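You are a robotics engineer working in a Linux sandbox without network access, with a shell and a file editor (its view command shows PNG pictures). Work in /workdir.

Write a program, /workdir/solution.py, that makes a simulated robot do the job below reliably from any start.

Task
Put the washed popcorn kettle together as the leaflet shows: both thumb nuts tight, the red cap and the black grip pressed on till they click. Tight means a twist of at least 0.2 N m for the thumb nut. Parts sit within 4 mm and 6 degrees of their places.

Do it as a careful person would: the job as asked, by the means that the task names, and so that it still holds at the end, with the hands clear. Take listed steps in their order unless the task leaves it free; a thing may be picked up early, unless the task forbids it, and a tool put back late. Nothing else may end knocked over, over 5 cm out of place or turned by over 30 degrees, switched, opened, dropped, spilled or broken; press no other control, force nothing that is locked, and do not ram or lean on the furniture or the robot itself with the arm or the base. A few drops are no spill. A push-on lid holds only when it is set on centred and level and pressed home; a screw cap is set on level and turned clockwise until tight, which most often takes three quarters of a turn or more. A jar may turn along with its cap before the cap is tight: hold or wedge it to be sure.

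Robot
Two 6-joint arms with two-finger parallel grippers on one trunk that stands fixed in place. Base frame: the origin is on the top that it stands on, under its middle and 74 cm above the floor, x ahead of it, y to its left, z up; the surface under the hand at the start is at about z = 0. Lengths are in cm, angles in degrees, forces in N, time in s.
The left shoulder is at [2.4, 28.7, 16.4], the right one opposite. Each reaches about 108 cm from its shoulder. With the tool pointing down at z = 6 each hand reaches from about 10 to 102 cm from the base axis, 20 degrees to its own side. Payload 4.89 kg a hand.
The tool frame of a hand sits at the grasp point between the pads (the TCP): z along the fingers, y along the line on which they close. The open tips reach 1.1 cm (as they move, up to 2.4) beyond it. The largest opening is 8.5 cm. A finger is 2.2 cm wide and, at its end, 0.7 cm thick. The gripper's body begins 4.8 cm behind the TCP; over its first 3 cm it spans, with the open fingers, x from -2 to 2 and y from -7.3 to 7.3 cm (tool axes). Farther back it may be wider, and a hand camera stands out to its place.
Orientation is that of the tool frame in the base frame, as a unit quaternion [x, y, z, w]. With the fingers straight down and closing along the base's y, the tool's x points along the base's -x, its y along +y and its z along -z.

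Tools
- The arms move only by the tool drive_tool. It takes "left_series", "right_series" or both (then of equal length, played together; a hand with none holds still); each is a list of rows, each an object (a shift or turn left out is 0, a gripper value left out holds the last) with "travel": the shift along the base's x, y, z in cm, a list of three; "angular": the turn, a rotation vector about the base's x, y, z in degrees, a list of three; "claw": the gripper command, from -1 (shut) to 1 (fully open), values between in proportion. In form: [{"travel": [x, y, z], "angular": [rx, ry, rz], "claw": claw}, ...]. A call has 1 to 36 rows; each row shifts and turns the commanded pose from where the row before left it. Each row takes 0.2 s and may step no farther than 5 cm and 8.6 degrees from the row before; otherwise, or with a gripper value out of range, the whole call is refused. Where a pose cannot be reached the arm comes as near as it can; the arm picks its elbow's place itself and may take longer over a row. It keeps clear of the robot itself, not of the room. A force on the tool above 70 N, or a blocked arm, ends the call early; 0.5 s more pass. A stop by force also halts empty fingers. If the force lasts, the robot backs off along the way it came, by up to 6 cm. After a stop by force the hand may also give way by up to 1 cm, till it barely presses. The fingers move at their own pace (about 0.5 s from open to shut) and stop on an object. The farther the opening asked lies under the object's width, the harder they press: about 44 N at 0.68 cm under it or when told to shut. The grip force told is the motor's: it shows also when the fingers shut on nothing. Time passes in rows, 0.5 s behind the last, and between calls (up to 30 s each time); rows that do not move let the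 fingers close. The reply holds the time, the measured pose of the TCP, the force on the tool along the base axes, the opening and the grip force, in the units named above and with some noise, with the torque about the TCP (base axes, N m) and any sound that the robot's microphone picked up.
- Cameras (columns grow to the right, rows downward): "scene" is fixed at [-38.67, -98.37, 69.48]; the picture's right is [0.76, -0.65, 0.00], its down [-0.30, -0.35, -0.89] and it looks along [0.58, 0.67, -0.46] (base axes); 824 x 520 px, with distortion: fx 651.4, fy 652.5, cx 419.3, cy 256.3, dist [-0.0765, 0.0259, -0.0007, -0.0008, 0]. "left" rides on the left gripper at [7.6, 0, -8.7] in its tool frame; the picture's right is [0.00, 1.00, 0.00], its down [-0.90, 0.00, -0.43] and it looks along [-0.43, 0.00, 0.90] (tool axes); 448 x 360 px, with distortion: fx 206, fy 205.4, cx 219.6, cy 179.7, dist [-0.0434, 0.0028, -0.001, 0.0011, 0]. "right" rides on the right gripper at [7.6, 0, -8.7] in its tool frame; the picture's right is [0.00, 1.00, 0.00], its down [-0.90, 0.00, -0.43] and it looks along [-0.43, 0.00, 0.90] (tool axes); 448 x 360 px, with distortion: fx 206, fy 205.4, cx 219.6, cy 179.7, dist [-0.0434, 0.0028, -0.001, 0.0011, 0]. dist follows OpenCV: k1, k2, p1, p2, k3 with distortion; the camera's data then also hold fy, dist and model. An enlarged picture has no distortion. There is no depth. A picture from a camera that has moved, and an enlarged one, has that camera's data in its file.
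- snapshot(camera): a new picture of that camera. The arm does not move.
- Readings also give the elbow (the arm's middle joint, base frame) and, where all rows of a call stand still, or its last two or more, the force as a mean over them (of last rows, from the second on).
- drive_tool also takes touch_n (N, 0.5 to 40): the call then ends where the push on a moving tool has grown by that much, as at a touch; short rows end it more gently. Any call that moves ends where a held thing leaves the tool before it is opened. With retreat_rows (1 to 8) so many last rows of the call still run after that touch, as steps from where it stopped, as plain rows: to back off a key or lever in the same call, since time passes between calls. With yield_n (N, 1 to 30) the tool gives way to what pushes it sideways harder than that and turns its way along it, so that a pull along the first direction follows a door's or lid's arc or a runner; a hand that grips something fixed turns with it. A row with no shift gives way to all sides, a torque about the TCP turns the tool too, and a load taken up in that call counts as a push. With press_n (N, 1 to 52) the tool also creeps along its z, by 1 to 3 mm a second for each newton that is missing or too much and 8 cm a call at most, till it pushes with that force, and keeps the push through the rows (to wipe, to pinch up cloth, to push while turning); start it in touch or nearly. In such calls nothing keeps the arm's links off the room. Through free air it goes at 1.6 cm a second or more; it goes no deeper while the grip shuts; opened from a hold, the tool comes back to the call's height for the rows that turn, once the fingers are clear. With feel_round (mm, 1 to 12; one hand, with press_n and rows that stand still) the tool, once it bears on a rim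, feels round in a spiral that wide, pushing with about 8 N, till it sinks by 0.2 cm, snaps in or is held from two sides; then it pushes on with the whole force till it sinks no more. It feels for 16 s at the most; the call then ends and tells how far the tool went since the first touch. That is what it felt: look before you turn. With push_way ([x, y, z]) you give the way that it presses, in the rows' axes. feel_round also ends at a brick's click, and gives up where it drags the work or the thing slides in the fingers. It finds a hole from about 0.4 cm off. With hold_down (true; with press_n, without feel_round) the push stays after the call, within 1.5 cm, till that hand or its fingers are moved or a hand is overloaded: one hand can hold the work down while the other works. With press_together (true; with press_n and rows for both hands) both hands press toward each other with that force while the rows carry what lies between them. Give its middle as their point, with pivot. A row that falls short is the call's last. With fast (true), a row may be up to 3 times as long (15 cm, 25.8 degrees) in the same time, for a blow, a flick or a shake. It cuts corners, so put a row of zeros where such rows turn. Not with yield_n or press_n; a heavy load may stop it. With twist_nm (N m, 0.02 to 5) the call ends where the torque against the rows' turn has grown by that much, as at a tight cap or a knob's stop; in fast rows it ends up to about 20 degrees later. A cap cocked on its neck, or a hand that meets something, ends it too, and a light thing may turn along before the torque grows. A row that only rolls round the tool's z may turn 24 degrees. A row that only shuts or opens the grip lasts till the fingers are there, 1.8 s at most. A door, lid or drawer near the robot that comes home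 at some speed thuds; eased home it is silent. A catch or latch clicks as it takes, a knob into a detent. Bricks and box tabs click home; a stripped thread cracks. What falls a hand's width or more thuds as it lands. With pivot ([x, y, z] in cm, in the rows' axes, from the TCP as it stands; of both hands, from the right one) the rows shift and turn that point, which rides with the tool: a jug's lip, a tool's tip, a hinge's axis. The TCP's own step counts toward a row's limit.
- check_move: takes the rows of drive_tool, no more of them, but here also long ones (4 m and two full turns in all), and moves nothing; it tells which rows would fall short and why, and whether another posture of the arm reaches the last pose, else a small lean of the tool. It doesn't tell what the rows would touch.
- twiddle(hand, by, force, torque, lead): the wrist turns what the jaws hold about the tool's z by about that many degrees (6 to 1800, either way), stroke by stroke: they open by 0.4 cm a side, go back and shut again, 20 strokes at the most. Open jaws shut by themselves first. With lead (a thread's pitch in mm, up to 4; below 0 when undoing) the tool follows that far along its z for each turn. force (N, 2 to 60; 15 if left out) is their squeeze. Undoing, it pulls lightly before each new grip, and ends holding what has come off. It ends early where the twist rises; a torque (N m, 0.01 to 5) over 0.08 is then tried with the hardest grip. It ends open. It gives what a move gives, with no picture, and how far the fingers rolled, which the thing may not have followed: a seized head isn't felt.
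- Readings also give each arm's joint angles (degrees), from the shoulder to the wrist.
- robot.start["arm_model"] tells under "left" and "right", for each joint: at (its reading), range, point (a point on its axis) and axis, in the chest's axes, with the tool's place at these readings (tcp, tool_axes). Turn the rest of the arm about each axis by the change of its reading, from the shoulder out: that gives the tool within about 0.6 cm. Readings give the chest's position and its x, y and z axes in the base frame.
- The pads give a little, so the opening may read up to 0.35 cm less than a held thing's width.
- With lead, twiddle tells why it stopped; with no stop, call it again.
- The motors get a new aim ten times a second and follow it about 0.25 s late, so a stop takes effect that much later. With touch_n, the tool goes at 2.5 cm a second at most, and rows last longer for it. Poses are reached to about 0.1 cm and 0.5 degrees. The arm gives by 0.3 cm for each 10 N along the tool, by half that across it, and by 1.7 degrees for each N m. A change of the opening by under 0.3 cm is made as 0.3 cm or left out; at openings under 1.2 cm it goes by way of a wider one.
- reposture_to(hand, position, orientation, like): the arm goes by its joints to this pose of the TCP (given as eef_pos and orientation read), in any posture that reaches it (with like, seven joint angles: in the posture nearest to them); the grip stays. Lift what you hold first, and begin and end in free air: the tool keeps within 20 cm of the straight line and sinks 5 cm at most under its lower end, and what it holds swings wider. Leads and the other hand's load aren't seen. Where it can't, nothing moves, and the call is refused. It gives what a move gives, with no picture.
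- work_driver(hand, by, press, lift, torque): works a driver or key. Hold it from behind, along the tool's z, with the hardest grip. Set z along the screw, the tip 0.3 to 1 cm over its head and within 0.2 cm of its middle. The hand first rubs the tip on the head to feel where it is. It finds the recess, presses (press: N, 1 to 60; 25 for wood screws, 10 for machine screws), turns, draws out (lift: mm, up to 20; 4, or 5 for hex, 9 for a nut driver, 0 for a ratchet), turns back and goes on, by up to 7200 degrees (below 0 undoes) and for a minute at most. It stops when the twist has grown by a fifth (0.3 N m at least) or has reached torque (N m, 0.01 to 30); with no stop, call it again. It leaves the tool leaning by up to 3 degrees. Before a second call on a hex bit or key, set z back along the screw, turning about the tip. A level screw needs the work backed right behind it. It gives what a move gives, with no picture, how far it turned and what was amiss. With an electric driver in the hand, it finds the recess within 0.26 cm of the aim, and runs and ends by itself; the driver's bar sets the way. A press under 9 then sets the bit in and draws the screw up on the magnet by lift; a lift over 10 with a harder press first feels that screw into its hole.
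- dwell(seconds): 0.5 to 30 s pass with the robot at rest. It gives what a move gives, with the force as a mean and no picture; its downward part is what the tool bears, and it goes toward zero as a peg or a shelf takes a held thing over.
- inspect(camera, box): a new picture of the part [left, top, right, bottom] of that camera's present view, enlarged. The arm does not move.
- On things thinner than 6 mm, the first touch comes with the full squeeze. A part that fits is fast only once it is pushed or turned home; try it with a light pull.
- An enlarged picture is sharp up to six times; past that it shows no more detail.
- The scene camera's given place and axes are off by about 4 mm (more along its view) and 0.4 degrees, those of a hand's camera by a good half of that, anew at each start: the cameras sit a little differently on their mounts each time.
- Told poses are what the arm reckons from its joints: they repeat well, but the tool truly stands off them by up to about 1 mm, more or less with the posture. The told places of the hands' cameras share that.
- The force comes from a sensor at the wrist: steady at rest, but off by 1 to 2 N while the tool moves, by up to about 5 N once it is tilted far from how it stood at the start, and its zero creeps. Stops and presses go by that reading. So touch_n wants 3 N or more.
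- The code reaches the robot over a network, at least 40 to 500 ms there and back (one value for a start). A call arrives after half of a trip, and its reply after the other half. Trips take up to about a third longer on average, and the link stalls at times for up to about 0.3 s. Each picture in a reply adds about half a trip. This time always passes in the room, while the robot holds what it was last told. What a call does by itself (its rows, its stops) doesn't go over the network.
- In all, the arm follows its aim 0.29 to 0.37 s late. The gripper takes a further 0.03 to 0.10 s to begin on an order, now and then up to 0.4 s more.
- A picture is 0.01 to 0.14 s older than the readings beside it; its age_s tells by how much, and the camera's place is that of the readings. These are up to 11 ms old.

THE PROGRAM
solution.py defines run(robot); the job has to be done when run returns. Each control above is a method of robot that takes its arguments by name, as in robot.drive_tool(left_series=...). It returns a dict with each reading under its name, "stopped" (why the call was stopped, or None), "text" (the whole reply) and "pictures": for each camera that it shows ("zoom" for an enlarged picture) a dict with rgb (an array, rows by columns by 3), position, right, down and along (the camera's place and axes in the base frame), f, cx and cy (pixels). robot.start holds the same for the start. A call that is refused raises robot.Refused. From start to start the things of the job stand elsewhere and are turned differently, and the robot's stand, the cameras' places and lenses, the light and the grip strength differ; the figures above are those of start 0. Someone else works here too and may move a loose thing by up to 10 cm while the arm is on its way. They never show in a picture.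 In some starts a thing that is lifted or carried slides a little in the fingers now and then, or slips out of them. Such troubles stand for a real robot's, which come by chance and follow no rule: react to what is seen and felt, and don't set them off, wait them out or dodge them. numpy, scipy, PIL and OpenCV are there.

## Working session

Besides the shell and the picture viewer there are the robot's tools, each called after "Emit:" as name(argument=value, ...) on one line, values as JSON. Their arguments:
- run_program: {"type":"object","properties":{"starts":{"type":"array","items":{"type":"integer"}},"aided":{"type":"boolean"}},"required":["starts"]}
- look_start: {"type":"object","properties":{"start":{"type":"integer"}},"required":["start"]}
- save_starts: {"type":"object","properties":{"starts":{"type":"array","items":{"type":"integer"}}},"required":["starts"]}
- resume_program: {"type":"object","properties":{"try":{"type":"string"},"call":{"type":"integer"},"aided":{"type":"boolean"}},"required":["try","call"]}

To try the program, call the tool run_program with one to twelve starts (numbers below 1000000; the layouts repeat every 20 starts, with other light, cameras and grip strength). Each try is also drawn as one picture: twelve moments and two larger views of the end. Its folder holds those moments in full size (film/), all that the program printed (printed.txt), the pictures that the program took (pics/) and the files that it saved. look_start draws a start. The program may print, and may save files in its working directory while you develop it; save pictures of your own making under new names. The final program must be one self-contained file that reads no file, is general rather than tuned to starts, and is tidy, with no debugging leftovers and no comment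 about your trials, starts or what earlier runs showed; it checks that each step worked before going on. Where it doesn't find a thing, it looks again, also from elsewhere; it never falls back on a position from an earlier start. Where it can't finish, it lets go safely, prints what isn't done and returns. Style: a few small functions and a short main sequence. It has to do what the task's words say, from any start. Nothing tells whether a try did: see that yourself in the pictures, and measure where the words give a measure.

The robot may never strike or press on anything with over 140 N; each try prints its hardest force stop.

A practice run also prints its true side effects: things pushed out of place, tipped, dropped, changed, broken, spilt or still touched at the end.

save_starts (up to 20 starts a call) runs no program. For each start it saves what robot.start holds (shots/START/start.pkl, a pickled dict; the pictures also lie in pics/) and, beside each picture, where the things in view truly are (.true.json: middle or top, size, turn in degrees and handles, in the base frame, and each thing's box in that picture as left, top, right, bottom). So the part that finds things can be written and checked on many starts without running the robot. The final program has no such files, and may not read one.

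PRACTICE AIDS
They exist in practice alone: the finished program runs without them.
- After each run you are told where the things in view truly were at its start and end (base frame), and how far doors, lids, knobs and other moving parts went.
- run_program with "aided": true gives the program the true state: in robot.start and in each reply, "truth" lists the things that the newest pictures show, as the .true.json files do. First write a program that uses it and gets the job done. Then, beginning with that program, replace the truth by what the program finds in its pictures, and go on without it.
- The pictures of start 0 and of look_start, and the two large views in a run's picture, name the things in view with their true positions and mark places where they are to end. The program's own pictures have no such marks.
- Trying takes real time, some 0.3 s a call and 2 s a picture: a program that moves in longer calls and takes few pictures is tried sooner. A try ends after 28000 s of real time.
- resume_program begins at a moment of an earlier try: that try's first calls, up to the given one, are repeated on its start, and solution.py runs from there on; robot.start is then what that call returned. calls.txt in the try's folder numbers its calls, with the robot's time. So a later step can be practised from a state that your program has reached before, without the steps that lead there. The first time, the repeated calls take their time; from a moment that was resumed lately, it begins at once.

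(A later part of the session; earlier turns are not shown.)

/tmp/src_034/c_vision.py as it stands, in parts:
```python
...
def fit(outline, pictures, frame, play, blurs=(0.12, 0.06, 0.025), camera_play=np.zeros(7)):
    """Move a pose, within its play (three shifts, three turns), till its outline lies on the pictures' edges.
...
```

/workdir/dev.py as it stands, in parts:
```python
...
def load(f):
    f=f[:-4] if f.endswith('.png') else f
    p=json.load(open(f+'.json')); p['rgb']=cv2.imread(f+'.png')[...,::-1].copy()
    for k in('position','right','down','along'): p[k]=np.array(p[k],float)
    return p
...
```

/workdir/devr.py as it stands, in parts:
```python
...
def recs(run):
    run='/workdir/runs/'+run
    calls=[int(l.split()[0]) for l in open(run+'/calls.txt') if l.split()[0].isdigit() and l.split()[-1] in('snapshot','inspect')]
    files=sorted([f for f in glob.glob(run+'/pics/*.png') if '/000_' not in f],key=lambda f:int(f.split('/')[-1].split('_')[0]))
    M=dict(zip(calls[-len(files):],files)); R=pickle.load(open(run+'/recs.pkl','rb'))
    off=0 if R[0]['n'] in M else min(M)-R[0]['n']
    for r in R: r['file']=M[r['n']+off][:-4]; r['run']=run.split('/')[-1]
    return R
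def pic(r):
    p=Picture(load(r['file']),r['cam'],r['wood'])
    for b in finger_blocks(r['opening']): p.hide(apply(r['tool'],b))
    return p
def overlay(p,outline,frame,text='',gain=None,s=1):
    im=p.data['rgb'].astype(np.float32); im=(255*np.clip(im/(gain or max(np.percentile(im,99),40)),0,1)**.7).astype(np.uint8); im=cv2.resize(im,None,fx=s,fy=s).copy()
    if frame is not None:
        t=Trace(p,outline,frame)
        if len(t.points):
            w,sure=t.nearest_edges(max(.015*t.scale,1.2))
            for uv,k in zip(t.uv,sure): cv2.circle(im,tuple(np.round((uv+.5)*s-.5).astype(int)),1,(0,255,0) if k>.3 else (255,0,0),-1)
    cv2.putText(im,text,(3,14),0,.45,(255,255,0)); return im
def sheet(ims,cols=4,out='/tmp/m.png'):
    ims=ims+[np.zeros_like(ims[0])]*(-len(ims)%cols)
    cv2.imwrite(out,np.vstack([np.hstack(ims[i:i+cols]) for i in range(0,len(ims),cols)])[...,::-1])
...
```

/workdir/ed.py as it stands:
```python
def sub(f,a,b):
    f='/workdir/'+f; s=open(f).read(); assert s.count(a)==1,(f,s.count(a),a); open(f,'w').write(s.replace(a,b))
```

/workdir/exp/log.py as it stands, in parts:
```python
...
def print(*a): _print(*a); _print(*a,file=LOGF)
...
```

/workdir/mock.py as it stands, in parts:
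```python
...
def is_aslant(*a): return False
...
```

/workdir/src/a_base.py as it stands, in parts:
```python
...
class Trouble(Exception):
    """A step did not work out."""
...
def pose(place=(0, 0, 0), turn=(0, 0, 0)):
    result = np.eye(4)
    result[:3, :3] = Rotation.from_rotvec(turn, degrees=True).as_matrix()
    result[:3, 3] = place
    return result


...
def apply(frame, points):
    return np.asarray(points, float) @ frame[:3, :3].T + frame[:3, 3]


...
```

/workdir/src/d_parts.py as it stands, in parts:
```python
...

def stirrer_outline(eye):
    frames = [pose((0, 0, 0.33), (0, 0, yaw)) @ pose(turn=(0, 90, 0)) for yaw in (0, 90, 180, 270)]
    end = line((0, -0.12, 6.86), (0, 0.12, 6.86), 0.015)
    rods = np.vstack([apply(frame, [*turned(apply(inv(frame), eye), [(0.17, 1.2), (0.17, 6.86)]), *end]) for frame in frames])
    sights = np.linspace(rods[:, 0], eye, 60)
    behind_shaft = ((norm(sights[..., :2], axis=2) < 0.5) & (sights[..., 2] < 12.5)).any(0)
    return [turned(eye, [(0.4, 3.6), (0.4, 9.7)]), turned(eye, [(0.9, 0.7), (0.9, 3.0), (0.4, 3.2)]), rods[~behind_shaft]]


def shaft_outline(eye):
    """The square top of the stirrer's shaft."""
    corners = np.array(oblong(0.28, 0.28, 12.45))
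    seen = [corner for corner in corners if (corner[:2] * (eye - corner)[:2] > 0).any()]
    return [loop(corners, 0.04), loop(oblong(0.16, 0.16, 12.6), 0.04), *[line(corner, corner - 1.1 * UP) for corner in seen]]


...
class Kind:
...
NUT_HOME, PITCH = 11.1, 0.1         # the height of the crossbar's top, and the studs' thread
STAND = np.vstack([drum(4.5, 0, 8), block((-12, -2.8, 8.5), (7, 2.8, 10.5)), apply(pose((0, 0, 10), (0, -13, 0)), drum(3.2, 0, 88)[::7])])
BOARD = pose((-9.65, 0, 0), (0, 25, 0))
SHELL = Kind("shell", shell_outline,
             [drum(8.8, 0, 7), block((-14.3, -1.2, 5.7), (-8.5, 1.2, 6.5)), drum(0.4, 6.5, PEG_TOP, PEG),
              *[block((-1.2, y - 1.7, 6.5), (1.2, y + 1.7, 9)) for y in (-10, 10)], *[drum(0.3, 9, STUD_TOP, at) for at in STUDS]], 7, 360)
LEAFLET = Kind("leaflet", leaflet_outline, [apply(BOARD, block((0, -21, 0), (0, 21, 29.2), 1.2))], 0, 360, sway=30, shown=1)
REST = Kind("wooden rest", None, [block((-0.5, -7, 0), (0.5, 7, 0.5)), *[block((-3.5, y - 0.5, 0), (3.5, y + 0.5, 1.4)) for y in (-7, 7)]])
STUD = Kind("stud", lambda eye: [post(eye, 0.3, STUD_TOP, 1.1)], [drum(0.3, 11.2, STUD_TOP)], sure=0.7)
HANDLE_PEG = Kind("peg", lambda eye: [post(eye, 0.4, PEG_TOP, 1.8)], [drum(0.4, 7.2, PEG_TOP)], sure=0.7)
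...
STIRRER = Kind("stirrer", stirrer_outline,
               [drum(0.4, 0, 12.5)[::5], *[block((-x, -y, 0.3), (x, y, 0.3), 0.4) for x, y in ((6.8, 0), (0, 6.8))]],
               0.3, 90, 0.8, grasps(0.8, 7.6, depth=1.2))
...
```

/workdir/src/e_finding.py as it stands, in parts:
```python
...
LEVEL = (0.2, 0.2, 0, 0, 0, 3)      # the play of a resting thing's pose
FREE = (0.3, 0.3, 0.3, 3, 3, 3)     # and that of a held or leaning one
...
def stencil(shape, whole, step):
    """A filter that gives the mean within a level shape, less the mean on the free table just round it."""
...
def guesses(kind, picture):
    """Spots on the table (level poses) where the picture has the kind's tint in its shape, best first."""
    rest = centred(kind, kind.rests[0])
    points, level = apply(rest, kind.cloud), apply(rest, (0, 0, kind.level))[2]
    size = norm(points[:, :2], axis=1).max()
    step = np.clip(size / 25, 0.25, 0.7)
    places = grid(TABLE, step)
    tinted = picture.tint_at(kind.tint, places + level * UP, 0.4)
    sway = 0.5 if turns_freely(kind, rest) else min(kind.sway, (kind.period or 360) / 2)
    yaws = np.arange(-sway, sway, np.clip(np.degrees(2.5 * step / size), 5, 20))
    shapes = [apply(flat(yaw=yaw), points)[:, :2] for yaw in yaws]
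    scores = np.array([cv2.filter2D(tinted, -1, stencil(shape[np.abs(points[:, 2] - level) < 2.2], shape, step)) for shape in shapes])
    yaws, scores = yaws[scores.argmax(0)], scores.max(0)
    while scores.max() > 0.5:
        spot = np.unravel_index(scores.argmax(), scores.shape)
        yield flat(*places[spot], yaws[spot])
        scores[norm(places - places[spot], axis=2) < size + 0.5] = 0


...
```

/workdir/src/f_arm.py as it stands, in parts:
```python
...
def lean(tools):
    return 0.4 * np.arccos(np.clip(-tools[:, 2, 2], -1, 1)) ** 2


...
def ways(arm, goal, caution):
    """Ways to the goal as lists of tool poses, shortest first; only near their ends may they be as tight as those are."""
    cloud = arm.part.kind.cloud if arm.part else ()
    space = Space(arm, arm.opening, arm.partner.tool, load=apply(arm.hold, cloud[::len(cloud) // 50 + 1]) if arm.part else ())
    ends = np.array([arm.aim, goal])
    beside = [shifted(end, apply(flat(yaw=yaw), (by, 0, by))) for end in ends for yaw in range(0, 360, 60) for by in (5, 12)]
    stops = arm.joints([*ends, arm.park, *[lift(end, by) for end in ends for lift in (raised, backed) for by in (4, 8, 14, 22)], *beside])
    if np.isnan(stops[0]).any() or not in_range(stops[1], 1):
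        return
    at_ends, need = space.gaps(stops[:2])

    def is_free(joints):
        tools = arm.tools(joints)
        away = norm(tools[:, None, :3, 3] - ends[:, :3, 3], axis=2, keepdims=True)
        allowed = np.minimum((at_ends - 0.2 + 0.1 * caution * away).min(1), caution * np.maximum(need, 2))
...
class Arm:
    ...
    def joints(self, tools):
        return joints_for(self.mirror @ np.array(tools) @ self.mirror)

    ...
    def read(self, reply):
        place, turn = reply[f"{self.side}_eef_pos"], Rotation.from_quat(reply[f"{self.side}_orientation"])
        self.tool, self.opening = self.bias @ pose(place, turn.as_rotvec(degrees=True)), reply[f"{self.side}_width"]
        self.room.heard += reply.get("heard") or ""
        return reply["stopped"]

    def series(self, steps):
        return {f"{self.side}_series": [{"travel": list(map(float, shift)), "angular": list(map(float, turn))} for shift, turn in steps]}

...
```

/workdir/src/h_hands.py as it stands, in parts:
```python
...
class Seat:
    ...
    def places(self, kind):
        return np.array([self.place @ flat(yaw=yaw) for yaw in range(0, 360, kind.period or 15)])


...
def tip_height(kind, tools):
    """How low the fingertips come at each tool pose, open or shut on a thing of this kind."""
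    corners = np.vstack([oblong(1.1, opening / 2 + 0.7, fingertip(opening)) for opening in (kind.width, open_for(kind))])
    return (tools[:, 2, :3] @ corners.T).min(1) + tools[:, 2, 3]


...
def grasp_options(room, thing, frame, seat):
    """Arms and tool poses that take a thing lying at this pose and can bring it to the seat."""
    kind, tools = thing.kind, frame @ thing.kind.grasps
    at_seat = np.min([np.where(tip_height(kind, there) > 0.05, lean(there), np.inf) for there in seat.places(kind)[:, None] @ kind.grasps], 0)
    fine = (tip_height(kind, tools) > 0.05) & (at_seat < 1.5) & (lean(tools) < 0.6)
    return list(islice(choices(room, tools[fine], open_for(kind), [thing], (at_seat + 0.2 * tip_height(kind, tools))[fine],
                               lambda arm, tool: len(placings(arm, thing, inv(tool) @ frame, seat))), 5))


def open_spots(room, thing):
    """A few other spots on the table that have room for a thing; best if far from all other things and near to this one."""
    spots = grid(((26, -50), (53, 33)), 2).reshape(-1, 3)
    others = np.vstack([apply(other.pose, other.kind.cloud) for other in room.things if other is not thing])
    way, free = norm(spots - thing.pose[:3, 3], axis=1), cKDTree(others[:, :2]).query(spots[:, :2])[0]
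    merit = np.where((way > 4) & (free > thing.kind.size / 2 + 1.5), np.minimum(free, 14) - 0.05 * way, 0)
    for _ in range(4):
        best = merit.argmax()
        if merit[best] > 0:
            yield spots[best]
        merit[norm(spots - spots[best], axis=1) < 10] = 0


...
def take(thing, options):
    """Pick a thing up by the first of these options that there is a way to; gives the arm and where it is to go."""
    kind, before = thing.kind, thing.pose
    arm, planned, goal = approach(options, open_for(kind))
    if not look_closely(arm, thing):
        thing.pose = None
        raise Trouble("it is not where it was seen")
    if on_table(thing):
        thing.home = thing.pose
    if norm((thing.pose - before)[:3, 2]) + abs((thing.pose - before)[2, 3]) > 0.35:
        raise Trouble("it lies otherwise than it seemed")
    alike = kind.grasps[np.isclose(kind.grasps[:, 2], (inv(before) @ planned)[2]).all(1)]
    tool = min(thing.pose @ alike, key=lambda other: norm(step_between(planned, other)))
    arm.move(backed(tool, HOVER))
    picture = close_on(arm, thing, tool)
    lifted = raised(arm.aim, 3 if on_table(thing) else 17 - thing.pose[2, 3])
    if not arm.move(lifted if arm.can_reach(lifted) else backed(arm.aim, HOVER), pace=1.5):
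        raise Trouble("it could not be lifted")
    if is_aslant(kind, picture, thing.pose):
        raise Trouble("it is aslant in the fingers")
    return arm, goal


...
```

```bash
cd /workdir && grep -B12 -A3 "ASLANT stirrer" runs/040_start154/log.txt | cut -c1-130; cat > /tmp/e.py <<'E'
from ed import sub
H='src/h_hands.py'
sub(H,'''def open_spots(room, thing):''','''def distance_to_others(room, thing, points):
    """How far each point is, seen from above, from the nearest thing other than this one."""
    others = np.vstack([apply(other.pose, other.kind.cloud) for other in room.things if other is not thing and other.pose is not None])
    return cKDTree(others[:, :2]).query(points[:, :2])[0]


def open_spots(room, thing):''')
sub(H,'''    others = np.vstack([apply(other.pose, other.kind.cloud) for other in room.things if other is not thing])
    way, free = norm(spots - thing.pose[:3, 3], axis=1), cKDTree(others[:, :2]).query(spots[:, :2])[0]
''','''    way, free = norm(spots - thing.pose[:3, 3], axis=1), distance_to_others(room, thing, spots)
''')
sub(H,'''    if is_aslant(kind, picture, thing.pose):
        raise Trouble("it is aslant in the fingers")''','''    if distance_to_others(arm.room, thing, apply(thing.pose, kind.cloud)).min() < 1.5 and is_aslant(kind, picture, thing.pose):
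        raise Trouble("it was leaning on something")''')
E
PYTHONPATH=. python3 /tmp/e.py; (python3 mock.py 0 1 2 3 4 5 6 7 8 9 & python3 mock.py 10 11 12 13 14 15 16 17 18 19; wait) 2>&1 | cut -c1-28 | sed 's/^[0-9]* cpu.*/ok/' | sort | uniq -c
```

```text
186  246    see r stirrer 0.47 at [52.18 -0.24  0.  ] yaw -2.7 tilt 0 n 429 d [ 0.18 -0.24] 0.1 
186  246   ! take Trouble it is not where it was seen
stirrer: it is not where it was seen
186  246   >> find
191  259   travel l [56. 14. 36.] lean 24 11s
193  259    see l stirrer 0.98 at [52.16 -0.34  0.  ] yaw -2.8 tilt 0 n 446 d [-0.05  0.04] -3.7 
197  264    see l inner pot 0.91 at [30.02 -7.1   2.2 ] yaw 0.1 tilt 0 n 214 d [ 0.   -0.02] -0.0 
201  269    see l stirrer 0.61 at [52.12 -0.31  0.  ] yaw -2.9 tilt 0 n 422 d [-0.05  0.03] -0.1 
209  280    shut 0.50 w 0.79 [ 0.01 -0.05  0.    0.    0.    0.24]
209  280    free 0.79 w 0.79 [ 0.06 -0.02 -0.41 -1.78  1.13 -0.41]
211  282    shut 0.50 w 0.79 [ 0.01 -0.05  0.    0.    0.    0.24]
211  282    free 0.79 w 0.79 [ 0.06 -0.02 -0.41 -1.78  1.13 -0.41]
211  282   ASLANT stirrer
211  282   ! take Trouble it is aslant in the fingers
stirrer: it is aslant in the fingers
211  282   >> put_back
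     20 The kettle is put together.
     20 ok
```

```bash
cd /workdir && cat > /tmp/v.py <<'E'
exec(open('/workdir/devr.py').read())
R=recs('040_start154')
rs=[next(r for r in R if r['n']==n and r['kind']=='stirrer') for n in (186,209)]
R=recs('034_start152'); rs.append([r for r in R if r['kind']=='stirrer'][-1])
R=recs('034_start153'); rs.append([r for r in R if r['kind']=='stirrer'][-1])
sheet([overlay(pic(r),STIRRER.outline,r['frame'],'%d %s %.2f'%(r['n'],r['tag'],r['found']),s=2) for r in rs],2)
E
python3 /tmp/v.py
```

```text
(no output)
```

View /tmp/m.png

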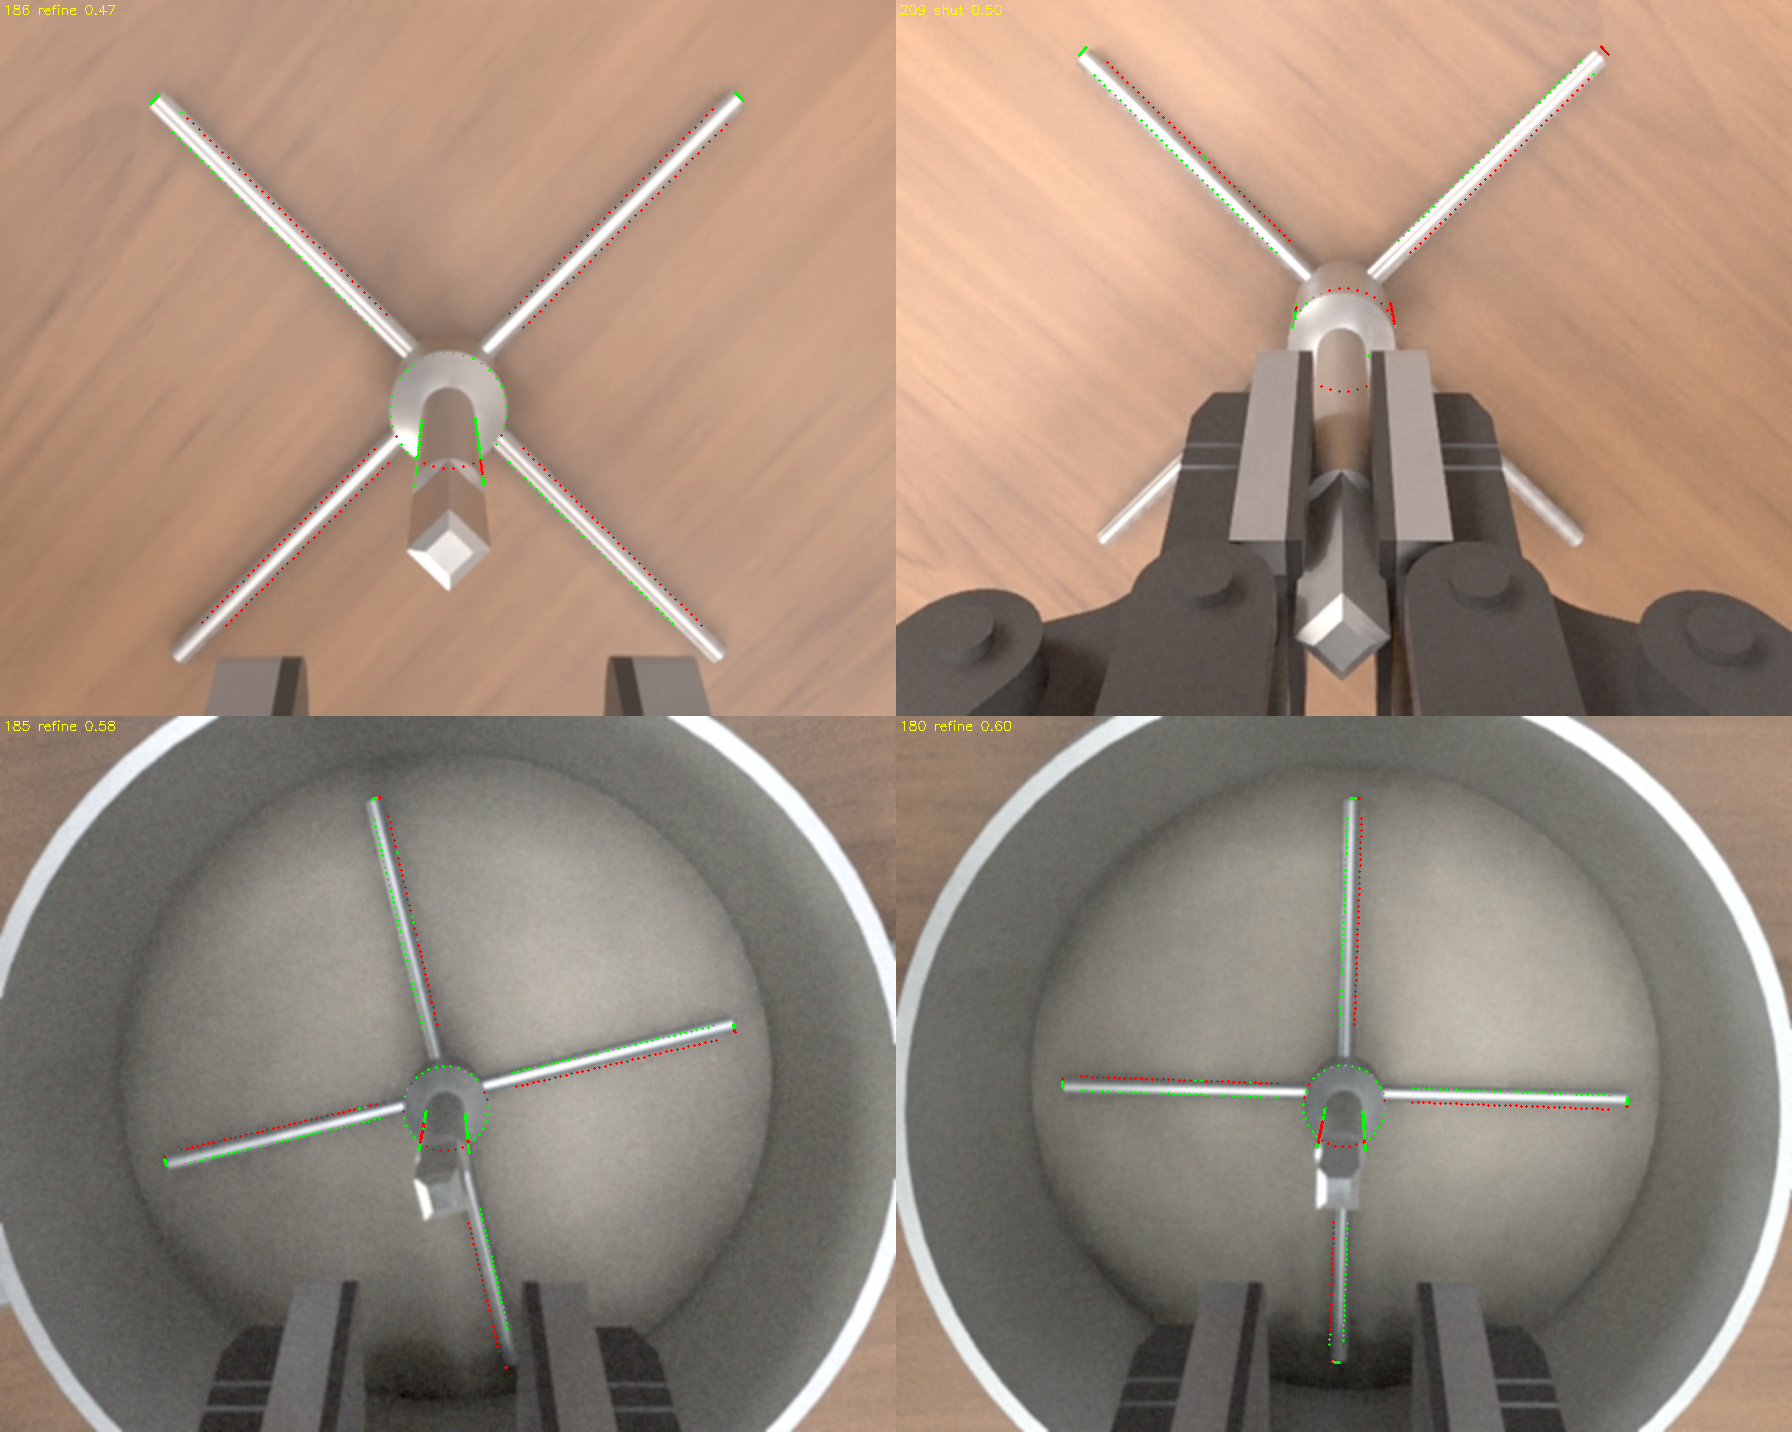

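```bash
cd /workdir && cat > /tmp/v.py <<'E'
exec(open('/workdir/devr.py').read())
import inspect,collections
src=open('src/d_parts.py').read(); src=src[src.index('def stirrer_outline'):src.index('def shaft_outline')]
O={}
for rad in (0.17,0.145,0.13,0.115):
    g=dict(globals()); exec(src.replace('0.17',str(rad)),g); O[rad]=g['stirrer_outline']
res=collections.defaultdict(list)
ds=sorted(glob.glob('runs/03[34]_*')+glob.glob('runs/040_*'))[int(sys.argv[1])::2]
for d in ds:
    try: R=recs(d[5:])
    except Exception: continue
    seen=set()
    for r in R:
        if r['kind']!='stirrer' or r['found']<.4 or r['n'] in seen: continue
        seen.add(r['n']); p=pic(r)
        tag=r['tag'] if r['tag']!='refine' else 'pot' if r['frame'][2,3]>2 else 'far' if r['cam'][2,3]>35 else 'near'
        res[tag].append([fit(o,[p],r['frame'],FREE if tag=='free' else LEVEL)[1] for o in O.values()])
pickle.dump(res,open('/tmp/s%s.pkl'%sys.argv[1],'wb'))
E
(python3 /tmp/v.py 0 & python3 /tmp/v.py 1; wait); python3 -c "
import pickle,numpy as np
a,b=[pickle.load(open('/tmp/s%d.pkl'%i,'rb')) for i in (0,1)]
for k in a: v=np.array(a[k]+b[k]); print(k,len(v),'min',v.min(0).round(2),'p10',np.percentile(v,10,axis=0).round(2),'mean',v.mean(0).round(2))"
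```

```text
far 30 min [0.68 0.89 0.9  0.83] p10 [0.82 0.95 0.94 0.94] mean [0.93 0.96 0.96 0.96]
near 35 min [0.53 0.69 0.72 0.78] p10 [0.61 0.72 0.77 0.84] mean [0.7  0.83 0.88 0.93]
shut 34 min [0.49 0.64 0.64 0.64] p10 [0.67 0.72 0.75 0.87] mean [0.73 0.82 0.89 0.92]
free 44 min [0.59 0.7  0.73 0.69] p10 [0.69 0.74 0.84 0.85] mean [0.78 0.84 0.88 0.9 ]
pot 28 min [0.63 0.68 0.77 0.75] p10 [0.67 0.73 0.77 0.84] mean [0.74 0.82 0.88 0.92]
```

```bash
cd /workdir && sed -i 's/\[(0.17, 1.2), (0.17, 6.86)\]/[(0.12, 1.2), (0.12, 6.86)]/' src/d_parts.py && cat > /tmp/e.py <<'E'
t=open('src/a_base.py').read()
open('src/a_base.py','w').write('''"""Puts the popcorn kettle together in the leaflet's order.

The hands' cameras find each thing by its colour and fit its outline to enlarged pictures. Each part is then taken,
checked in the fingers, lowered onto its seat by feel and checked there. The nuts are turned till the twist rises;
the grip and the cap are pressed till they click. The steps and the main sequence are at the end of the file.
"""
'''+t)
E
python3 /tmp/e.py && python3 build.py && (python3 -m pyflakes solution.py; python3 -m pycodestyle --max-line-length=140 solution.py) 2>&1 | head; awk 'length>135{print FILENAME":"NR": "length}' solution.py; awk 'NF==0{n++; if(n>2) print "blank run at",NR; next}{n=0}' solution.py; grep -nE "open\(|truth|pickle|print\(" solution.py; grep -n "#" solution.py | cut -c1-170; wc -l solution.py; rm -rf /tmp/src_041; cp -r src /tmp/src_041; python3 mock.py 7 | head -1
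```

```text
python3.13: No module named pyflakes
python3.13: No module named pycodestyle
solution.py:525: 138
solution.py:529: 139
solution.py:531: 139
solution.py:599: 136
solution.py:714: 138
solution.py:797: 137
solution.py:1092: 142
blank run at 177
blank run at 178
1365:            print(f"{thing.kind.name}: {trouble}")
1459:        print("The kettle is put together.")
1461:        print(f"Stopped: {trouble}. Not done: {', '.join(step[0].kind.name for step in steps)}.")
32:# ---------------------------------------------------------------- poses (4 x 4, cm and degrees)
92:# ---------------------------------------------------------------- the right arm's build (the left is its mirror image)
97:JOINT_STEP = np.array([1.5, 1.5, 2, 3, 3, 4])       # turns that move the hand by about equal amounts
179:# ---------------------------------------------------------------- pictures
229:        self.edges = edges / max(np.median(edges[..., 2]), 0.2)     # in units of the grain
261:# ---------------------------------------------------------------- outlines (lists of short strokes) and fitting them
380:# ---------------------------------------------------------------- the parts (frames: on the axis, at the foot, z up)
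499:    outline: object                 # its strokes as seen from an eye, in its own frame
500:    pieces: list                    # points on its surface, for each convex piece of it
501:    level: float = 0.0              # the height at which its shape shows from above
502:    period: int = 0                 # it looks the same after this turn (0: it is round)
503:    width: float = 0.0              # between the pads
506:    rests: tuple = (np.eye(4),)     # the ways in which it can lie on a level top, from the usual one to the worst
507:    sway: float = 180.0             # how far it may be turned from facing the robot
508:    sure: float = 0.5               # the share of its outline that a close look must find
509:    shown: float = 0.5              # the share of its outline that a look should have in view
519:    pose: np.ndarray = None         # None while it is not found
520:    home: np.ndarray = None         # where it last lay on the table
524:NUT_HOME, PITCH = 11.1, 0.1         # the height of the crossbar's top, and the studs' thread
562:# ---------------------------------------------------------------- finding things in a picture
564:TABLE = ((-6, -76), (76, 66))       # the part of the top that is searched
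565:LEVEL = (0.2, 0.2, 0, 0, 0, 3)      # the play of a resting thing's pose
566:FREE = (0.3, 0.3, 0.3, 3, 3, 3)     # and that of a held or leaning one
660:# ---------------------------------------------------------------- free space
681:        upper[:, :2, 3] -= 1.5      # the robot keeps its distance from itself, but less from an arm's own foot
747:# ---------------------------------------------------------------- an arm
749:HOVER = 7.0                         # how far a hand stays back to look before it goes in
759:        self.bias = np.eye(4)       # correction of the arm's told poses
760:        self.mount = np.eye(4)      # correction of its camera's place in the hand
761:        self.wood = np.zeros(2)     # the table's chroma in its last wide picture
762:        self.part = None            # the thing in the hand
763:        self.hold = None            # its pose in the tool's frame
764:        self.seen = None            # the same, as the camera alone would have it
876:        self.wall = 57.0            # as near as it can be to the left arm, till it is seen
884:# ---------------------------------------------------------------- going to things and looking at them
1046:# ---------------------------------------------------------------- taking, carrying and setting down
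1056:    guide: np.ndarray = None        # the pose of what it meets first, if that may stand off the place
1315:# ---------------------------------------------------------------- the steps
1462 solution.py
The kettle is put together.
```

```bash
cd /workdir && cat > /tmp/e.py <<'E'
from ed import sub
t=open('src/b_body.py').read().rstrip('\n')+'\n'; open('src/b_body.py','w').write(t)
D='src/d_parts.py'
sub(D,"(7, 2.8, 10.5)), apply(","(7, 2.8, 10.5)),\n                   apply(")
sub(D,"for y in (-10, 10)], *[drum","for y in (-10, 10)],\n              *[drum")
sub(D,'REST = Kind("wooden rest", None, [','REST = Kind("wooden rest", None,\n            [')
sub('src/e_finding.py','''    scores = np.array([cv2.filter2D(tinted, -1, stencil(shape[np.abs(points[:, 2] - level) < 2.2], shape, step)) for shape in shapes])''',
'''    near_level = np.abs(points[:, 2] - level) < 2.2
    scores = np.array([cv2.filter2D(tinted, -1, stencil(shape[near_level], shape, step)) for shape in shapes])''')
A='src/f_arm.py'
sub(A,'''    stops = arm.joints([*ends, arm.park, *[lift(end, by) for end in ends for lift in (raised, backed) for by in (4, 8, 14, 22)], *beside])''',
'''    above = [lift(end, by) for end in ends for lift in (raised, backed) for by in (4, 8, 14, 22)]
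    stops = arm.joints([*ends, arm.park, *above, *beside])''')
sub(A,'''        return {f"{self.side}_series": [{"travel": list(map(float, shift)), "angular": list(map(float, turn))} for shift, turn in steps]}''',
'''        rows = [{"travel": list(map(float, shift)), "angular": list(map(float, turn))} for shift, turn in steps]
        return {f"{self.side}_series": rows}''')
sub('src/h_hands.py','''    at_seat = np.min([np.where(tip_height(kind, there) > 0.05, lean(there), np.inf) for there in seat.places(kind)[:, None] @ kind.grasps], 0)''',
'''    at_seat = np.min([np.where(tip_height(kind, there) > 0.05, lean(there), np.inf)
                      for there in seat.places(kind)[:, None] @ kind.grasps], 0)''')
E
PYTHONPATH=. python3 /tmp/e.py && python3 build.py && python3 - <<'E'
import ast,re
t=open('/workdir/solution.py').read(); tree=ast.parse(t)
names=[n.name for n in ast.walk(tree) if isinstance(n,(ast.FunctionDef,ast.ClassDef))]+[a.asname or a.name for n in tree.body if isinstance(n,(ast.Import,ast.ImportFrom)) for a in n.names]+re.findall(r'^([A-Z_]+)[ ,]',t,re.M)
print('unused:',[n for n in names if len(re.findall(r'\b%s\b'%n,t))<2])
E
python3 mock.py 11 | head -1; rm -rf /tmp/src_041; cp -r src /tmp/src_041; md5sum solution.py; tail -5 solution.py
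```

```text
unused: ['tilt_of', 'run', '__post_init__', 'WOOD']
The kettle is put together.
030a8948e2775f9d81dad1590ab4eb3a  solution.py
            steps.pop(0)
        print("The kettle is put together.")
    except (Trouble, robot.Refused) as trouble:
        print(f"Stopped: {trouble}. Not done: {', '.join(step[0].kind.name for step in steps)}.")
    stand_clear(room)
```

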